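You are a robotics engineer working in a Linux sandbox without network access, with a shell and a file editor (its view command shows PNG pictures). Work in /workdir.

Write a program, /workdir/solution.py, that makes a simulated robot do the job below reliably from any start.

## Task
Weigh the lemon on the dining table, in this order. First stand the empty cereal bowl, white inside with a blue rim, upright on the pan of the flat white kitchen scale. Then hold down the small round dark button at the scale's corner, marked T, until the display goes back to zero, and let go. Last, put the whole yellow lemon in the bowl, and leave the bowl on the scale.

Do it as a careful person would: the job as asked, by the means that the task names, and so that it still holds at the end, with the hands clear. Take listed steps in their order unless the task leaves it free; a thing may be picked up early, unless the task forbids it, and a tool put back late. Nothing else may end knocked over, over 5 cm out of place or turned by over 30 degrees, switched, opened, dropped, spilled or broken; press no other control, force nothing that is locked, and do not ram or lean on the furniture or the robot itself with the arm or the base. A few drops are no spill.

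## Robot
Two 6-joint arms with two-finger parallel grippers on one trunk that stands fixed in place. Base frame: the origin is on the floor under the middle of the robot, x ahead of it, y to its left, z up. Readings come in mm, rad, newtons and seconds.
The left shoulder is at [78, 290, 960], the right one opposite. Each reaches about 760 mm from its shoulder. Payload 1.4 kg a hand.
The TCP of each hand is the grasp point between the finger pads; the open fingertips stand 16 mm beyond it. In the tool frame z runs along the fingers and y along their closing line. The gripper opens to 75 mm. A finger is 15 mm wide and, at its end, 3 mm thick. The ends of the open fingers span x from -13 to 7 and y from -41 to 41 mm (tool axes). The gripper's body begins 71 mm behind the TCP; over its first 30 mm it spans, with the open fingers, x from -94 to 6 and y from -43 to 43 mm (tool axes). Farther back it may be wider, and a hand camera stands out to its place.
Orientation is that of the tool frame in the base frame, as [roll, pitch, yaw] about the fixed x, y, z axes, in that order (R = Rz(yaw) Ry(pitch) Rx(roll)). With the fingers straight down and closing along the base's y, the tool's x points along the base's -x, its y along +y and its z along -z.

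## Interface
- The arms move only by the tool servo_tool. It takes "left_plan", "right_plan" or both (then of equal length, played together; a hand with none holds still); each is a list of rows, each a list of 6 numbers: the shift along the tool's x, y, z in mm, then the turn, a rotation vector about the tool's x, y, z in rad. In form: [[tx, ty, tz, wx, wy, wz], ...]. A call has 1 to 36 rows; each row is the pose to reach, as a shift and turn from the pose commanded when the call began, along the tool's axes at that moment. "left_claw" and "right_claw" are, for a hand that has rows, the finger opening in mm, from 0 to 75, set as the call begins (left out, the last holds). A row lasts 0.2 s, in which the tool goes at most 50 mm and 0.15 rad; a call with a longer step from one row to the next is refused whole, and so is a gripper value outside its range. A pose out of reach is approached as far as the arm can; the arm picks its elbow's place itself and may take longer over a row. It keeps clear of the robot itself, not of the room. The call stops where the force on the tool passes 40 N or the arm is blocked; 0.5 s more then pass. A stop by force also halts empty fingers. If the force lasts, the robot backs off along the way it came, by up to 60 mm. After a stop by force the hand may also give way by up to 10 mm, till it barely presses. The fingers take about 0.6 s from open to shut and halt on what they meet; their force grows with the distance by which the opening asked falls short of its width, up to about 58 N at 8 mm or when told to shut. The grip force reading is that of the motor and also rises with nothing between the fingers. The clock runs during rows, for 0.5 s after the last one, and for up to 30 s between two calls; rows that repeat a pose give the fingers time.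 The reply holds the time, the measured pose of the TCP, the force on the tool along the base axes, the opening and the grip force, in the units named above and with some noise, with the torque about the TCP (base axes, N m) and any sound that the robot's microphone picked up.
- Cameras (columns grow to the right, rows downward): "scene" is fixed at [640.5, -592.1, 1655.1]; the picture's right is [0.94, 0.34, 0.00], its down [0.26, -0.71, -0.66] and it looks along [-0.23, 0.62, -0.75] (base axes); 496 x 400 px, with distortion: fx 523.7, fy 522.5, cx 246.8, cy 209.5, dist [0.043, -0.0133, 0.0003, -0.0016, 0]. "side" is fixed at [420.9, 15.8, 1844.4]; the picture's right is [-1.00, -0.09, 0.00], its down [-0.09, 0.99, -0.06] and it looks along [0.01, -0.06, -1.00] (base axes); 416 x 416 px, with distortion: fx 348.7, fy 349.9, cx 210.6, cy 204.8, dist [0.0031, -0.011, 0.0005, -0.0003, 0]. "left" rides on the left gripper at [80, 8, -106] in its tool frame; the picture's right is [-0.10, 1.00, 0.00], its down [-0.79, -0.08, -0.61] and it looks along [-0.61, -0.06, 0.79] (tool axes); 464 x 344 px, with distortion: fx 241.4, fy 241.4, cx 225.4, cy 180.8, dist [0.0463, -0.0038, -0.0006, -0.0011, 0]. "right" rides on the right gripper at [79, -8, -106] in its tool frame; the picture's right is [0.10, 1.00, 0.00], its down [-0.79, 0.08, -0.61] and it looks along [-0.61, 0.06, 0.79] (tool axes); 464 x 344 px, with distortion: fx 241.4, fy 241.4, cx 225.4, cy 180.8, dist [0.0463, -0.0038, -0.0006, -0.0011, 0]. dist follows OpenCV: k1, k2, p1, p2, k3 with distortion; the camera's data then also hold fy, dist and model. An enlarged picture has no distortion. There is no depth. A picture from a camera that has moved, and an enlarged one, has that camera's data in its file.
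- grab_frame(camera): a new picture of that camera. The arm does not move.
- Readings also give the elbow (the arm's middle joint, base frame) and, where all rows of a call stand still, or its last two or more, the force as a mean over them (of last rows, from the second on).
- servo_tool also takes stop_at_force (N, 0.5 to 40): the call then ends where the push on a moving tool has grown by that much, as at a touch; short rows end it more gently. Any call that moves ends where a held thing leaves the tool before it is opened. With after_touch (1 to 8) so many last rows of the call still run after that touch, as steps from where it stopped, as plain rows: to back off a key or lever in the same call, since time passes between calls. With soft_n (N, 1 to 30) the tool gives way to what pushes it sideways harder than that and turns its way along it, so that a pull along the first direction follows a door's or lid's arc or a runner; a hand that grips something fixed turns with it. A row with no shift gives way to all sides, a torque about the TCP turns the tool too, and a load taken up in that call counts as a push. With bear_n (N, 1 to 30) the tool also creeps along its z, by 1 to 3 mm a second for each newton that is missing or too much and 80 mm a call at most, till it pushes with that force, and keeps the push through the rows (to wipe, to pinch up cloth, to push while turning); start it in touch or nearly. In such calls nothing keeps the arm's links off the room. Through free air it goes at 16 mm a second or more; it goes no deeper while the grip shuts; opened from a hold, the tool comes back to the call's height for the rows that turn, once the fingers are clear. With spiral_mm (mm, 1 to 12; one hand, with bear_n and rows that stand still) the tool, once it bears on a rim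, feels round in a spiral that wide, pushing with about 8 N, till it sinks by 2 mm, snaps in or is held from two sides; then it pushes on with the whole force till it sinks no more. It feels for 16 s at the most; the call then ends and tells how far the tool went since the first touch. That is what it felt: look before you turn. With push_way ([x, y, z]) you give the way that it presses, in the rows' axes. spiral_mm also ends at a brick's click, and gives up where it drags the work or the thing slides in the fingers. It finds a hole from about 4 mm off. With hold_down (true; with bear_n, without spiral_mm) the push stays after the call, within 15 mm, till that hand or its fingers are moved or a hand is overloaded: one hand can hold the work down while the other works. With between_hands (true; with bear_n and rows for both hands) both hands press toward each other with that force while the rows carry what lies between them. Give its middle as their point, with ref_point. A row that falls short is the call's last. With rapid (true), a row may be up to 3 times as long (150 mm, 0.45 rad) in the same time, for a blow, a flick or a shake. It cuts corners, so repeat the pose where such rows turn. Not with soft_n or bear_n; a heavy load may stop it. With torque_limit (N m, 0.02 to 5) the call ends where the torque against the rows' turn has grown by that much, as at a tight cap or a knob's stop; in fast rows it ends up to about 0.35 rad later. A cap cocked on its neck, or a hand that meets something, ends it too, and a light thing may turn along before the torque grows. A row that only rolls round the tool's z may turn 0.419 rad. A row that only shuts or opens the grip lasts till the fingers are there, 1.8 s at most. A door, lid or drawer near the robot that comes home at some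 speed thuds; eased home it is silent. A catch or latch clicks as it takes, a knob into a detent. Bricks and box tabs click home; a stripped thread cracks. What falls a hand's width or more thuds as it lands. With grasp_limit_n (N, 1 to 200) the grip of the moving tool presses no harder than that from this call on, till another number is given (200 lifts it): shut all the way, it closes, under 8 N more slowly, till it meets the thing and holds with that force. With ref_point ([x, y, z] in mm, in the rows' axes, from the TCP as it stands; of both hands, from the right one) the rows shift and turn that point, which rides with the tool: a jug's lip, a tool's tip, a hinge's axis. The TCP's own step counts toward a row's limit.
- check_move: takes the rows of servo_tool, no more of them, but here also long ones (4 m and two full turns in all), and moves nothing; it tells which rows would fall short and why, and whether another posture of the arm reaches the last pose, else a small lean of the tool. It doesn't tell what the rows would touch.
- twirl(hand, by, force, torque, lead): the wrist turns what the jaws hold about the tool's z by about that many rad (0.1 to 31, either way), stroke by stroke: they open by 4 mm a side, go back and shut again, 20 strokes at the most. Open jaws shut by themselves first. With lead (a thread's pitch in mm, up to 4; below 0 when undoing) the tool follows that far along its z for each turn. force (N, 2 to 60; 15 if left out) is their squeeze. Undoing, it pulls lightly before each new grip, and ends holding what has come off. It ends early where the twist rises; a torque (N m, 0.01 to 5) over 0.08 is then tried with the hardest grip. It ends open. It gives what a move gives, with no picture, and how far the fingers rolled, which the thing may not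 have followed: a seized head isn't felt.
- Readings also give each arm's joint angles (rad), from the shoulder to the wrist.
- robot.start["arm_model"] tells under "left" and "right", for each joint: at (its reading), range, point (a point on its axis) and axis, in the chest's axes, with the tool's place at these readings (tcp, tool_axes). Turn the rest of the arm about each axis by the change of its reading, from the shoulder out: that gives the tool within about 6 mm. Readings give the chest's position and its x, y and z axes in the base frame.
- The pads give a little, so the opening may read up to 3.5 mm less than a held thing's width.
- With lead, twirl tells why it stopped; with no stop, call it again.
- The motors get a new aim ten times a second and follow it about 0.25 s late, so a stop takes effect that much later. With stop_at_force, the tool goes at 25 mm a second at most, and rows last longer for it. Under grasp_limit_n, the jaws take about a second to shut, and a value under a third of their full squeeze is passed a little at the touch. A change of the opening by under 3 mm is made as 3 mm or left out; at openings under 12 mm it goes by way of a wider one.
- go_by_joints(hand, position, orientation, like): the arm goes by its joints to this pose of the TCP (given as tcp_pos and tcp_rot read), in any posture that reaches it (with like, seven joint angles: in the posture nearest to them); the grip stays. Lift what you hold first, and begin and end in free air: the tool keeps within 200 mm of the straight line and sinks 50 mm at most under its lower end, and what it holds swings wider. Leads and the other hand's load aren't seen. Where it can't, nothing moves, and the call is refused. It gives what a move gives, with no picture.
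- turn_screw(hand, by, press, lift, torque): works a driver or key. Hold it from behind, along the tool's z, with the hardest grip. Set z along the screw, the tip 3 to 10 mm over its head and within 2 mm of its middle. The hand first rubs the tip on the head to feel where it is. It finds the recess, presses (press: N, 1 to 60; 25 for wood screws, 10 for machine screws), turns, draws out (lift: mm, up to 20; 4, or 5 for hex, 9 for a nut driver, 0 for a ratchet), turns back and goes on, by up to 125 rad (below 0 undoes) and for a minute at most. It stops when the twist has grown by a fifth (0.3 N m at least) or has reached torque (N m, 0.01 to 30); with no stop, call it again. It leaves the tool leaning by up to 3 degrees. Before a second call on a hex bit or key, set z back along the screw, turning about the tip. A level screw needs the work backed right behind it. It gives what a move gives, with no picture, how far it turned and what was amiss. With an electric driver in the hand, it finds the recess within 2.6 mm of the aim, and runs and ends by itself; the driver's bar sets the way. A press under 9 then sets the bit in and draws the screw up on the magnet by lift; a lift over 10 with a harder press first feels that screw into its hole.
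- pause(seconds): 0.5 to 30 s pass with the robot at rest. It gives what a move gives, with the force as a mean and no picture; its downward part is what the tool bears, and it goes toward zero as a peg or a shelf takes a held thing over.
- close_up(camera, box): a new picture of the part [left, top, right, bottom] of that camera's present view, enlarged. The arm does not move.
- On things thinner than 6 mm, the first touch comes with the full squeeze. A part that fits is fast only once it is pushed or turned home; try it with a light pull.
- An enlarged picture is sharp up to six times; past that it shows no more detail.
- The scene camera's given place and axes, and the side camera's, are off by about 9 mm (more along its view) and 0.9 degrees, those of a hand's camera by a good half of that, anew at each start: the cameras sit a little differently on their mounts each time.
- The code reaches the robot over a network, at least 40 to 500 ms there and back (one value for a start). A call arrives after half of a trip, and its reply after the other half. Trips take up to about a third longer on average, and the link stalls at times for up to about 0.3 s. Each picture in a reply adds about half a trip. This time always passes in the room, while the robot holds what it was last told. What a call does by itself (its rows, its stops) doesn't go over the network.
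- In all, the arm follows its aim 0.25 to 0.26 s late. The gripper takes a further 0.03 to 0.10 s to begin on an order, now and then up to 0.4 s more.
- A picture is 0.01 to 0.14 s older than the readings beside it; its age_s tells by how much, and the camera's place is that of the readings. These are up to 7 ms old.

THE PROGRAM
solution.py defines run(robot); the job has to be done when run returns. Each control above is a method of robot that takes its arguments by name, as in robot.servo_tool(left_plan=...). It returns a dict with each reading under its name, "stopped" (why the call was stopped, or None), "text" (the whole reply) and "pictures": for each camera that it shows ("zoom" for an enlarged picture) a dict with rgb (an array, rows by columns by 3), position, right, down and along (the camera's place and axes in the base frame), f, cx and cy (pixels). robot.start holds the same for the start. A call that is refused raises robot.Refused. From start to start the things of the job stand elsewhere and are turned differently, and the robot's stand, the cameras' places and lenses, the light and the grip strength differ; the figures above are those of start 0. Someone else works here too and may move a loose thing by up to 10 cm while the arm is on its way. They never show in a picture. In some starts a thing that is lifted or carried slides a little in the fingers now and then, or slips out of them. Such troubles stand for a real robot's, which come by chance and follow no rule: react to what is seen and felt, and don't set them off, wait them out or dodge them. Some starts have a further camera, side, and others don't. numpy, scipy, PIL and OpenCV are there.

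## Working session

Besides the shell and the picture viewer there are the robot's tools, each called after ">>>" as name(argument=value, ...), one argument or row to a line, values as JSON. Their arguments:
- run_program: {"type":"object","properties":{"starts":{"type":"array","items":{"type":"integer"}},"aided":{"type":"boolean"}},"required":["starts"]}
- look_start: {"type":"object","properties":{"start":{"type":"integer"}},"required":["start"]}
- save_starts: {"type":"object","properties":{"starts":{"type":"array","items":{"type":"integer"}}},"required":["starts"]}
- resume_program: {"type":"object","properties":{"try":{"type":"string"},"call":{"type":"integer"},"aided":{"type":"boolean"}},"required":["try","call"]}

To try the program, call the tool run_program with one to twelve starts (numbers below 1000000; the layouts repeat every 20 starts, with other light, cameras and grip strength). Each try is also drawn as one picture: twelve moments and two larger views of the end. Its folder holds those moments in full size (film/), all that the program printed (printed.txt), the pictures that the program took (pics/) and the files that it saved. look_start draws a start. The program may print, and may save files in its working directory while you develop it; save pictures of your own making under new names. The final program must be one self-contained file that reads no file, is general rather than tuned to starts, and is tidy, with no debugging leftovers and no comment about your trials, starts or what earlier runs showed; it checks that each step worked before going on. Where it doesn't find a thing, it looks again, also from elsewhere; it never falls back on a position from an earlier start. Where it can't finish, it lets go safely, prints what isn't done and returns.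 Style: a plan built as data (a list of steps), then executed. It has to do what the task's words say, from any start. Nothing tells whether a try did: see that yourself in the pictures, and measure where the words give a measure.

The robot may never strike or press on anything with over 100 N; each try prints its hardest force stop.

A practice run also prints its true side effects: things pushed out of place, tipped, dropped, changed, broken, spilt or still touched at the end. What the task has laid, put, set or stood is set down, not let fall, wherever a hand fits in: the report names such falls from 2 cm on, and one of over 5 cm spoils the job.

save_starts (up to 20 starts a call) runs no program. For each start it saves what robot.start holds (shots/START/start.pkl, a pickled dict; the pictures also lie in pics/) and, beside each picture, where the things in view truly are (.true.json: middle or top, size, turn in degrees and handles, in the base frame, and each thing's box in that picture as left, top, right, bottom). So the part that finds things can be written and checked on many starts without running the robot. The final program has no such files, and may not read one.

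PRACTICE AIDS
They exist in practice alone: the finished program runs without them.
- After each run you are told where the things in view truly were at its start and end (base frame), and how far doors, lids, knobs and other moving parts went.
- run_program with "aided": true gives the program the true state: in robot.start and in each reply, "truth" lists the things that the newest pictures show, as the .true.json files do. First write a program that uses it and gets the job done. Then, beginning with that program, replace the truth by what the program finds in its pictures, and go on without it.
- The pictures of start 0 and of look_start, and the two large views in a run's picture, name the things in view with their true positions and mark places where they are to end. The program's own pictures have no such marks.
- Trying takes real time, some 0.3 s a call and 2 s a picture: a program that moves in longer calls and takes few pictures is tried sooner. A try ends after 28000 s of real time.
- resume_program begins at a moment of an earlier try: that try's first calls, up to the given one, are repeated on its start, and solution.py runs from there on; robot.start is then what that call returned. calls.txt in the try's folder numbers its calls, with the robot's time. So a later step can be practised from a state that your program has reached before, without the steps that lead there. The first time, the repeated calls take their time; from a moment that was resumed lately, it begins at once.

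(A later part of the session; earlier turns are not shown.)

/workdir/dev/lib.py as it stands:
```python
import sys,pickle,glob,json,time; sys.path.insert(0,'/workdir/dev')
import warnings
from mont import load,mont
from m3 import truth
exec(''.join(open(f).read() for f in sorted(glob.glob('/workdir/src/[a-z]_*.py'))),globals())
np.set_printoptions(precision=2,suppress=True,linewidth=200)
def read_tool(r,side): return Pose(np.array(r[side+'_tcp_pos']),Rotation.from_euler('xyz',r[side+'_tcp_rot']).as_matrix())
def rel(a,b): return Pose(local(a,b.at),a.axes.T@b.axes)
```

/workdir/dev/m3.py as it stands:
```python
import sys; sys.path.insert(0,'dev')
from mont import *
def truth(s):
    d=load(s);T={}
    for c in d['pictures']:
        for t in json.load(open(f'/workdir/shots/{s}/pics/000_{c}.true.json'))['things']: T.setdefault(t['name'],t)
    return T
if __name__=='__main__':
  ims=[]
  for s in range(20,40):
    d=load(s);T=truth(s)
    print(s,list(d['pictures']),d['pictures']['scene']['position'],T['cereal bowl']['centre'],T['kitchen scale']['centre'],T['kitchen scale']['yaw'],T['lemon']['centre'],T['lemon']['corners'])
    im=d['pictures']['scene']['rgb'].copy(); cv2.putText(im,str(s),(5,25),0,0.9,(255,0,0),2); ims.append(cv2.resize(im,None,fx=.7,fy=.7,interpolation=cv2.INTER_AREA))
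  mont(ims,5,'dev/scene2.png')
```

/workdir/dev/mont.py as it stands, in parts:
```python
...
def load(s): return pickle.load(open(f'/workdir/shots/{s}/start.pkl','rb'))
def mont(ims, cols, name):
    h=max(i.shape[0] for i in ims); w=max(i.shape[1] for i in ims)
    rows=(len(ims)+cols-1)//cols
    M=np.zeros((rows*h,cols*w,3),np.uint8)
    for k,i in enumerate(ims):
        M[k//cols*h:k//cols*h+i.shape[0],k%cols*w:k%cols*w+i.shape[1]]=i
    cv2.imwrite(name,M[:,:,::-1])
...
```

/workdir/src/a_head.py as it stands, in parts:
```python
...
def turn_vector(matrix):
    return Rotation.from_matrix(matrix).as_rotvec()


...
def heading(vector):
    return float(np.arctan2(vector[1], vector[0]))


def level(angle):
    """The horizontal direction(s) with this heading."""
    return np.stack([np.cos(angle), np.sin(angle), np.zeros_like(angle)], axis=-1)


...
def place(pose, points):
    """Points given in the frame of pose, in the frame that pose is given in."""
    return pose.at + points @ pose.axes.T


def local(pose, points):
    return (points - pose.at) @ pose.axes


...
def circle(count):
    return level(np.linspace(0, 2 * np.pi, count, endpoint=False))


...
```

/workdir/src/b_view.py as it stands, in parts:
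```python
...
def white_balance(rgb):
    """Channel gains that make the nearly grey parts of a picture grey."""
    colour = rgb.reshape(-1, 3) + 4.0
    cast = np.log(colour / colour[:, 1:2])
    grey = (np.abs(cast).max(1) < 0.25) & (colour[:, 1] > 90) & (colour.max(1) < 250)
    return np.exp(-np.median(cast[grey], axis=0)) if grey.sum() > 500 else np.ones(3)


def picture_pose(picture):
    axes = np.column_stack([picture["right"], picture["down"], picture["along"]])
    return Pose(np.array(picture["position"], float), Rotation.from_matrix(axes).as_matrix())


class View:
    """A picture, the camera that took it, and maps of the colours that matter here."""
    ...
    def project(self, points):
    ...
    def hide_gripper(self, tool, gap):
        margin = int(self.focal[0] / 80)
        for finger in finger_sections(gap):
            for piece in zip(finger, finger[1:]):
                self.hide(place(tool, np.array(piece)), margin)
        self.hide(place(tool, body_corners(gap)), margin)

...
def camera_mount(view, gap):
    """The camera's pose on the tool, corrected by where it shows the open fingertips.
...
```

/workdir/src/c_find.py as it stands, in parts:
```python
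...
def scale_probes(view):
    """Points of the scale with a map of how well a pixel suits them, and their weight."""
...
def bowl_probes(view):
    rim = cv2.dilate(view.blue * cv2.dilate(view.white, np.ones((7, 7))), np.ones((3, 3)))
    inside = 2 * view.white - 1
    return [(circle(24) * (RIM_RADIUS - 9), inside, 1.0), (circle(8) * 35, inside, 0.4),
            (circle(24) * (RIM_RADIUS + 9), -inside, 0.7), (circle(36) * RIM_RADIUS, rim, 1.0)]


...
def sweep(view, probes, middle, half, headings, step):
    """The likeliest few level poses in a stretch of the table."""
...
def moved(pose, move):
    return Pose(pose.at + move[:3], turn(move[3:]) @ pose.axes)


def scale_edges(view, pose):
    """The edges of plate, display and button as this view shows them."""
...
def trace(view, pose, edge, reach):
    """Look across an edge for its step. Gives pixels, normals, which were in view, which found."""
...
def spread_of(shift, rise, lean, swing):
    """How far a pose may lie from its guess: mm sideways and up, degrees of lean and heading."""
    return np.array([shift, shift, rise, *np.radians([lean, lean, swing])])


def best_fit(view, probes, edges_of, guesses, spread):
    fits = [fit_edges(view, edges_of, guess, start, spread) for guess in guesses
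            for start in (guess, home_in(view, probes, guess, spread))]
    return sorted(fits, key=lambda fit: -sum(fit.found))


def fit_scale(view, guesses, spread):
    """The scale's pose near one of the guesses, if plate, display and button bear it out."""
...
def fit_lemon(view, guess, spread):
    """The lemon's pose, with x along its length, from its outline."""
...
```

```bash
cd /workdir/dev; cat >> lib.py <<'E'
def compose(a,b): return Pose(place(a,b.at),a.axes@b.axes)
def overlay(v,pose,edges_of,im=None):
    im=np.clip(v.rgb,0,255).astype(np.uint8).copy() if im is None else im
    for e in edges_of(v,pose):
        px,n,iv,f=trace(v,pose,e,3)
        for q,a,b in zip(v.project(place(pose,e.points)),iv,f):
            if abs(q).max()<2000: cv2.circle(im,tuple(np.round(q*8).astype(int)),8,(0,255,0) if b else (255,0,0) if a else (0,0,255),-1,shift=3)
    return im
E
cat > t_hand.py <<'E'
from lib import *
def one(tag,d,r,p,side,mount,T,gains,ims=None):
    tool=read_tool(r,side); v=View(p,gains,compose(tool,mount)); v.hide_gripper(tool,r[side+'_finger_gap'])
    S=np.array(T['kitchen scale']['centre'])+UP*9
    t0=time.time()
    g=sweep(v,scale_probes(v),S,(60,60),np.radians([-10,0,10]),12)
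    fits=best_fit(v,scale_probes(v),scale_edges,g[:2],spread_of(25,20,4,8))
    if fits:
        f=fits[0]
        E=f.pose.axes.T; tcp=S+local(f.pose,tool.at)
        print(tag,side,'scale',np.array(f.shares),np.array(f.found),'rot err',np.degrees(turn_vector(E)),'tcp err',tcp-tool.at,f'{time.time()-t0:.1f}',end=' ')
        im=overlay(v,f.pose,scale_edges)
        B=np.array(T['cereal bowl']['centre'])+UP*28
        g=sweep(v,bowl_probes(v),B,(60,60),[0],7)
        fb=best_fit(v,bowl_probes(v),bowl_edges,[Pose(x.at,f.pose.axes) for x in g[:2]],spread_of(25,20,2,8))
        if fb and fb[0].found[0]>0.25: print('bowl',np.array(fb[0].shares),np.array(fb[0].found),S+local(f.pose,fb[0].pose.at)-B,end=' '); overlay(v,fb[0].pose,bowl_edges,im)
        Lm=np.array(T['lemon']['centre'])
        l=fit_lemon(v,Pose(place(f.pose,Lm-S),np.eye(3)),spread_of(50,50,1,500))
        if l is not None: print('lemon',S+local(f.pose,l.at)-Lm,f'{np.degrees(heading(l.axes[:,0]))%180:.0f}',end='')
        print()
        if ims is not None: ims.append(im)
def mount_of(d,side):
    p=d['pictures'][side]; g=white_balance(p['rgb'])
    return camera_mount(View(p,g,rel(read_tool(d,side),picture_pose(p))),75),g
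ims=[]
for s in range(0,12):
    d=load(s);m,g=mount_of(d,'left')
    if m is not None: one(s,d,d,d['pictures']['left'],'left',m,truth(s),g)
for run,s in (('003_start0',0),('004_start9',9)):
    L=pickle.load(open(f'/workdir/runs/{run}/log.pkl','rb')); d=L[0][1]; last=d
    M={side:mount_of(d,side) for side in('left','right')}
    for t,r in L[1:]:
        if 'time' in r: last=r
        for c,p in r.get('pictures',{}).items():
            if c in M and t not in 'ijklmn': one(t,d,last,p,c,M[c][0],truth(s),M[c][1],ims)
mont(ims[:16],4,'show.png')
E
python3 t_hand.py
```

```text
0 left scale [1.   0.97 0.  ] [0.62 0.83 0.  ] rot err [0.9  0.58 1.46] tcp err [-0.91  6.23 -1.99] 0.2 bowl [0.89] [0.57] [ 0.29 -0.88  0.16] 
1 left scale [1. 1. 1.] [0.85 1.   1.  ] rot err [-0.86  1.86  0.28] tcp err [-1.99  5.92  0.04] 0.2 bowl [0.83] [0.48] [-0.33  0.11  1.28] lemon [-0.35  0.43 -1.74] 5
2 left scale [1. 1. 1.] [0.75 1.   0.3 ] rot err [-1.18 -1.73  1.57] tcp err [-3.89 -0.76 -0.06] 0.2 bowl [1.] [0.33] [-17.58  16.97  15.89] lemon [  4.85   1.93 -10.42] 173
3 left scale [0.98 0.95 1.  ] [0.87 0.95 1.  ] rot err [-0.59  0.31 -3.46] tcp err [-2.04  1.81  1.88] 0.2 
4 left scale [1.   0.95 1.  ] [0.83 0.95 1.  ] rot err [-3.27 -2.39  1.11] tcp err [-6.47 -6.87 -0.44] 0.2 bowl [1.] [0.37] [-31.79  32.75  29.39] lemon [ 27.44   5.2  -27.54] 174
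5 left scale [1. 1. 1.] [0.95 1.   1.  ] rot err [ 1.91  0.31 -1.34] tcp err [0.06 4.37 0.83] 0.2 bowl [1.] [0.29] [ 5.13 -6.11 -4.09] lemon [-1.46 -2.49  0.28] 20
6 left scale [1.   0.88 0.  ] [0.6  0.69 0.  ] rot err [2.29 0.09 4.69] tcp err [  7.24  13.34 -10.47] 0.2 bowl [1.] [0.47] [ 9.62 -4.51 -7.24] lemon [ 18.05   1.11 -23.16] 25
7 left scale [1. 1. 0.] [0.75 1.   0.  ] rot err [0.13 1.04 0.94] tcp err [-3.9   3.76  1.8 ] 0.2 bowl [0.97] [0.42] [-1.03 -1.09  2.67] lemon [ 0.61  0.66 -0.08] 178
8 left scale [1.   0.98 0.  ] [0.65 0.95 0.  ] rot err [ 1.42  3.72 -0.46] tcp err [ 0.65  9.33 -0.86] 0.2 
9 left scale [1. 1. 1.] [1. 1. 1.] rot err [0.72 0.77 1.49] tcp err [-1.92  5.8   2.15] 0.2 bowl [0.94] [0.5] [ 0.28 -1.94  0.85] 
11 left scale [1.   0.98 1.  ] [1.   0.98 1.  ] rot err [-1.49  0.29 -3.47] tcp err [-2.19  1.38  0.46] 0.2 lemon [ 13.84   4.05 -13.61] 92
a left scale [1.   0.98 1.  ] [0.9  0.98 0.95] rot err [1.03 0.88 1.36] tcp err [-1.64  3.54  0.38] 0.2 bowl [1.] [0.72] [-0.85 -0.34  0.92] lemon [ 2.31  2.42 -6.27] 42
b left scale [1.   0.98 1.  ] [0.68 0.98 1.  ] rot err [1.23 1.09 1.57] tcp err [-0.65  7.21  2.91] 0.2 bowl [0.91] [0.32] [-0.54 -3.13  1.03] lemon [  7.29   8.89 -12.2 ] 40
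c left scale [1. 1. 1.] [0.54 0.26 0.75] rot err [1.16 0.98 1.54] tcp err [-0.45  7.21  2.25] 0.2 bowl [0.97] [0.8] [-3.51  2.34  4.79] lemon [  8.74   9.18 -13.7 ] 40
d left scale [0.75 0.98 0.  ] [0.46 0.98 0.  ] rot err [1.51 1.27 1.43] tcp err [-0.98  8.54 -0.56] 0.2 bowl [0.98] [0.91] [-3.52  1.64  1.8 ] 
f left scale [1. 1. 0.] [0.26 0.48 0.  ] rot err [-0.18  0.92  1.36] tcp err [ 0.56 -2.96 -1.04] 0.2 lemon [ 5.92 -2.42 -6.45] 26
g left scale [1. 1. 0.] [0.49 0.26 0.  ] rot err [-0.57  1.17  1.9 ] tcp err [-1.37 -3.81 -2.15] 0.2 lemon [ 8.23 -2.41 -5.2 ] 26
h right scale [1. 1. 1.] [0.37 1.   0.55] rot err [-1.15 -0.76 -1.1 ] tcp err [-2.28 -1.81  6.32] 0.2 bowl [0.89] [0.89] [-2.53 -2.41  4.39] 
a left scale [1. 1. 1.] [0.65 0.02 0.5 ] rot err [0.48 1.72 1.54] tcp err [-2.22  4.05  2.68] 0.2 bowl [1.] [0.44] [  6.55 -11.36  -4.04] lemon [  8.26   7.   -13.92] 46
b left scale [1. 1. 1.] [0.68 0.86 1.  ] rot err [0.53 1.4  1.81] tcp err [-0.23  6.68  3.56] 0.2 
c left scale [1. 1. 1.] [0.46 1.   0.8 ] rot err [0.2  1.1  1.76] tcp err [0.73 8.73 2.35] 0.2 
d left scale [1.   0.97 1.  ] [0.43 0.9  0.75] rot err [0.1  1.06 1.76] tcp err [0.56 8.66 2.39] 0.2 
e left scale [1. 0. 0.] [0.42 0.   0.  ] rot err [0.17 0.57 2.13] tcp err [-7.44  1.8   3.32] 0.2 lemon [ 0.27  0.68 -4.63] 79
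f left scale [0.92 0.   0.  ] [0.6 0.  0. ] rot err [-0.04  1.6   1.88] tcp err [-2.65  5.76  1.96] 0.1 lemon [-0.03 -0.71 -0.74] 73
g left scale [0.94 0.   0.  ] [0.17 0.   0.  ] rot err [0.21 0.33 1.52] tcp err [-1.16 -1.07 -1.27] 0.2 lemon [ 2.83  4.06 -9.43] 67
h left scale [1.   0.83 0.6 ] [0.77 0.24 0.6 ] rot err [-0.37  1.98  1.42] tcp err [-0.32  3.99 -2.94] 0.1 bowl [0.49] [0.27] [26.12 45.45 -2.68] 
h2 left scale [1.   0.75 0.6 ] [0.77 0.21 0.6 ] rot err [-0.39  2.    1.41] tcp err [-0.65  4.11 -2.96] 0.1 bowl [0.53] [0.3] [ -5.75 -23.12   0.43] 
```

View /workdir/dev/show.png

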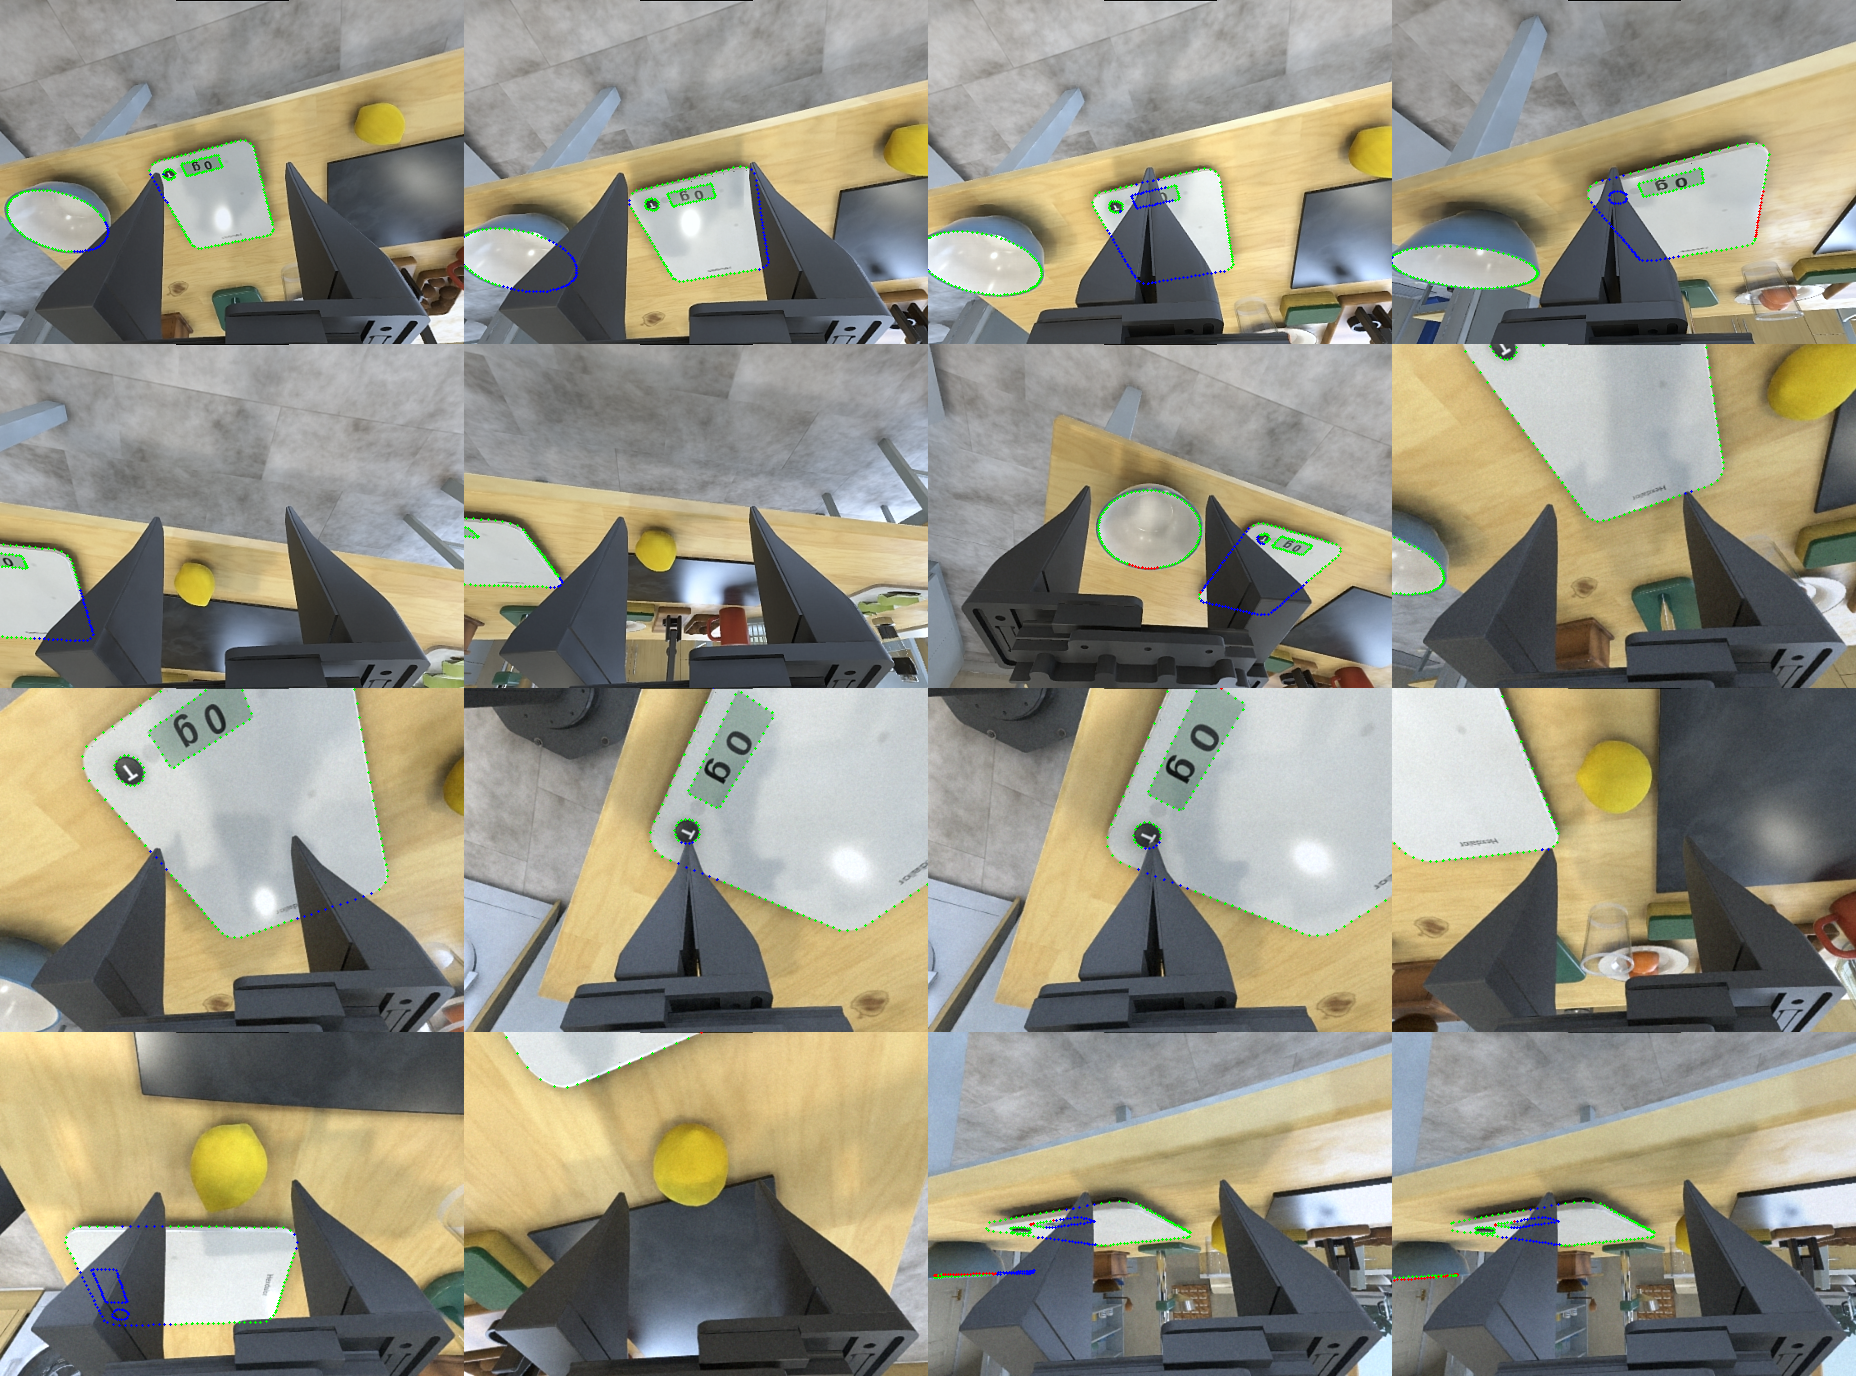

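```bash
cd /workdir/dev; cat > t_dims.py <<'E'
from lib import *
import lib
def mount_of(d,side):
    p=d['pictures'][side]; g=white_balance(p['rgb'])
    return camera_mount(View(p,g,rel(read_tool(d,side),picture_pose(p))),75),g
data=[]
for run,s in (('003_start0',0),('004_start9',9)):
    L=pickle.load(open(f'/workdir/runs/{run}/log.pkl','rb')); d=L[0][1]; last=d
    m,g=mount_of(d,'left'); S=np.array(truth(s)['kitchen scale']['centre'])+UP*9
    for t,r in L[1:]:
        if 'time' in r: last=r
        for c,p in r.get('pictures',{}).items():
            if (c=='left' and t in 'abcd') or t in('az','bz','dz','ss','oz'):
                tool=read_tool(last,'left')
                if t in('ss','oz'): v=View(p,white_balance(d['pictures']['side']['rgb']))
                else: v=View(p,g,compose(tool,m)); v.hide_gripper(tool,last['left_finger_gap'])
                gs=sweep(v,scale_probes(v),S,(60,60),np.radians([-10,0,10]),12)
                pose=fit_scale(v,gs[:2],spread_of(25,20,4,8))
                if pose is not None: data.append((t,v,pose))
obs=[]
for t,v,pose in data:
    tr=[trace(v,pose,e,4) for e in scale_edges(v,pose)]; obs.append(tr)
def res(x):
    rc,th,dx,dy,hx,hy,rb,bz,grow=x[:9]; out=[]
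    for i,((t,v,pose),tr) in enumerate(zip(data,obs)):
        E=scale_edges(v,pose); P=moved(pose,x[9+6*i:15+6*i]*[1,1,1,.01,.01,.01])
        a=E[0].points.copy(); o=E[0].outward; corner=(np.abs(o[:,:2])>1e-6).all(1)
        a[corner,:2]+=(rc-SCALE_CORNER)*(o[corner,:2]-np.sign(o[corner,:2])); a[:,2]*=th/SCALE_PLATE
        b=(E[1].points-DISPLAY)*[hx/DISPLAY_HALF[0],hy/DISPLAY_HALF[1],1]+[dx,dy,0]
        c=E[2].points+(rb-BUTTON_RADIUS)*E[2].outward; c[:,2]*=bz/3
        for pts,(px,n,iv,f) in zip((a,b,c),tr):
            out.append((((v.project(place(P,pts))-px)*n).sum(1))[f&iv])
    return np.concatenate(out+[[grow]])
x0=np.r_[20,5,-86,0,12,30,9,3,0,np.zeros(6*len(data))]
r=least_squares(res,x0,loss='cauchy',f_scale=0.4); print([d[0] for d in data],r.x[:9],np.median(np.abs(res(x0))),np.median(np.abs(r.fun)))
# lemon from above
L=pickle.load(open('/workdir/runs/004_start9/log.pkl','rb'))
p=[r for t,r in L if t=='pz'][0]['pictures']['zoom']; v=View(p,np.ones(3))
m=(v.yellow>0.5).astype(np.uint8); c=max(cv2.findContours(m,0,1)[0],key=len)[:,0].astype(float)
rays=v.rays(c); P=v.camera.at+rays*((777-v.camera.at[2])/rays[:,2])[:,None]
for a in range(0,180,15): print(a,np.ptp(P@level(np.radians(a))).round(1),end='; ')
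print(cv2.fitEllipse(P[:,:2].astype(np.float32)))
E
python3 t_dims.py
```

```text
['a', 'az', 'b', 'bz', 'c', 'd', 'ss', 'a', 'az', 'b', 'bz', 'c', 'd', 'dz', 'oz'] [ 20.66   5.23 -85.88  -0.04  11.98  30.05   8.71   2.55   0.  ] 0.13256954730585527 0.10191339039975475
0 54.6; 15 55.8; 30 56.5; 45 57.7; 60 59.1; 75 59.2; 90 59.1; 105 58.8; 120 57.5; 135 55.9; 150 53.9; 165 53.4; ((555.4879150390625, 265.31317138671875), (53.70380401611328, 59.00716018676758), 168.3505401611328)
```

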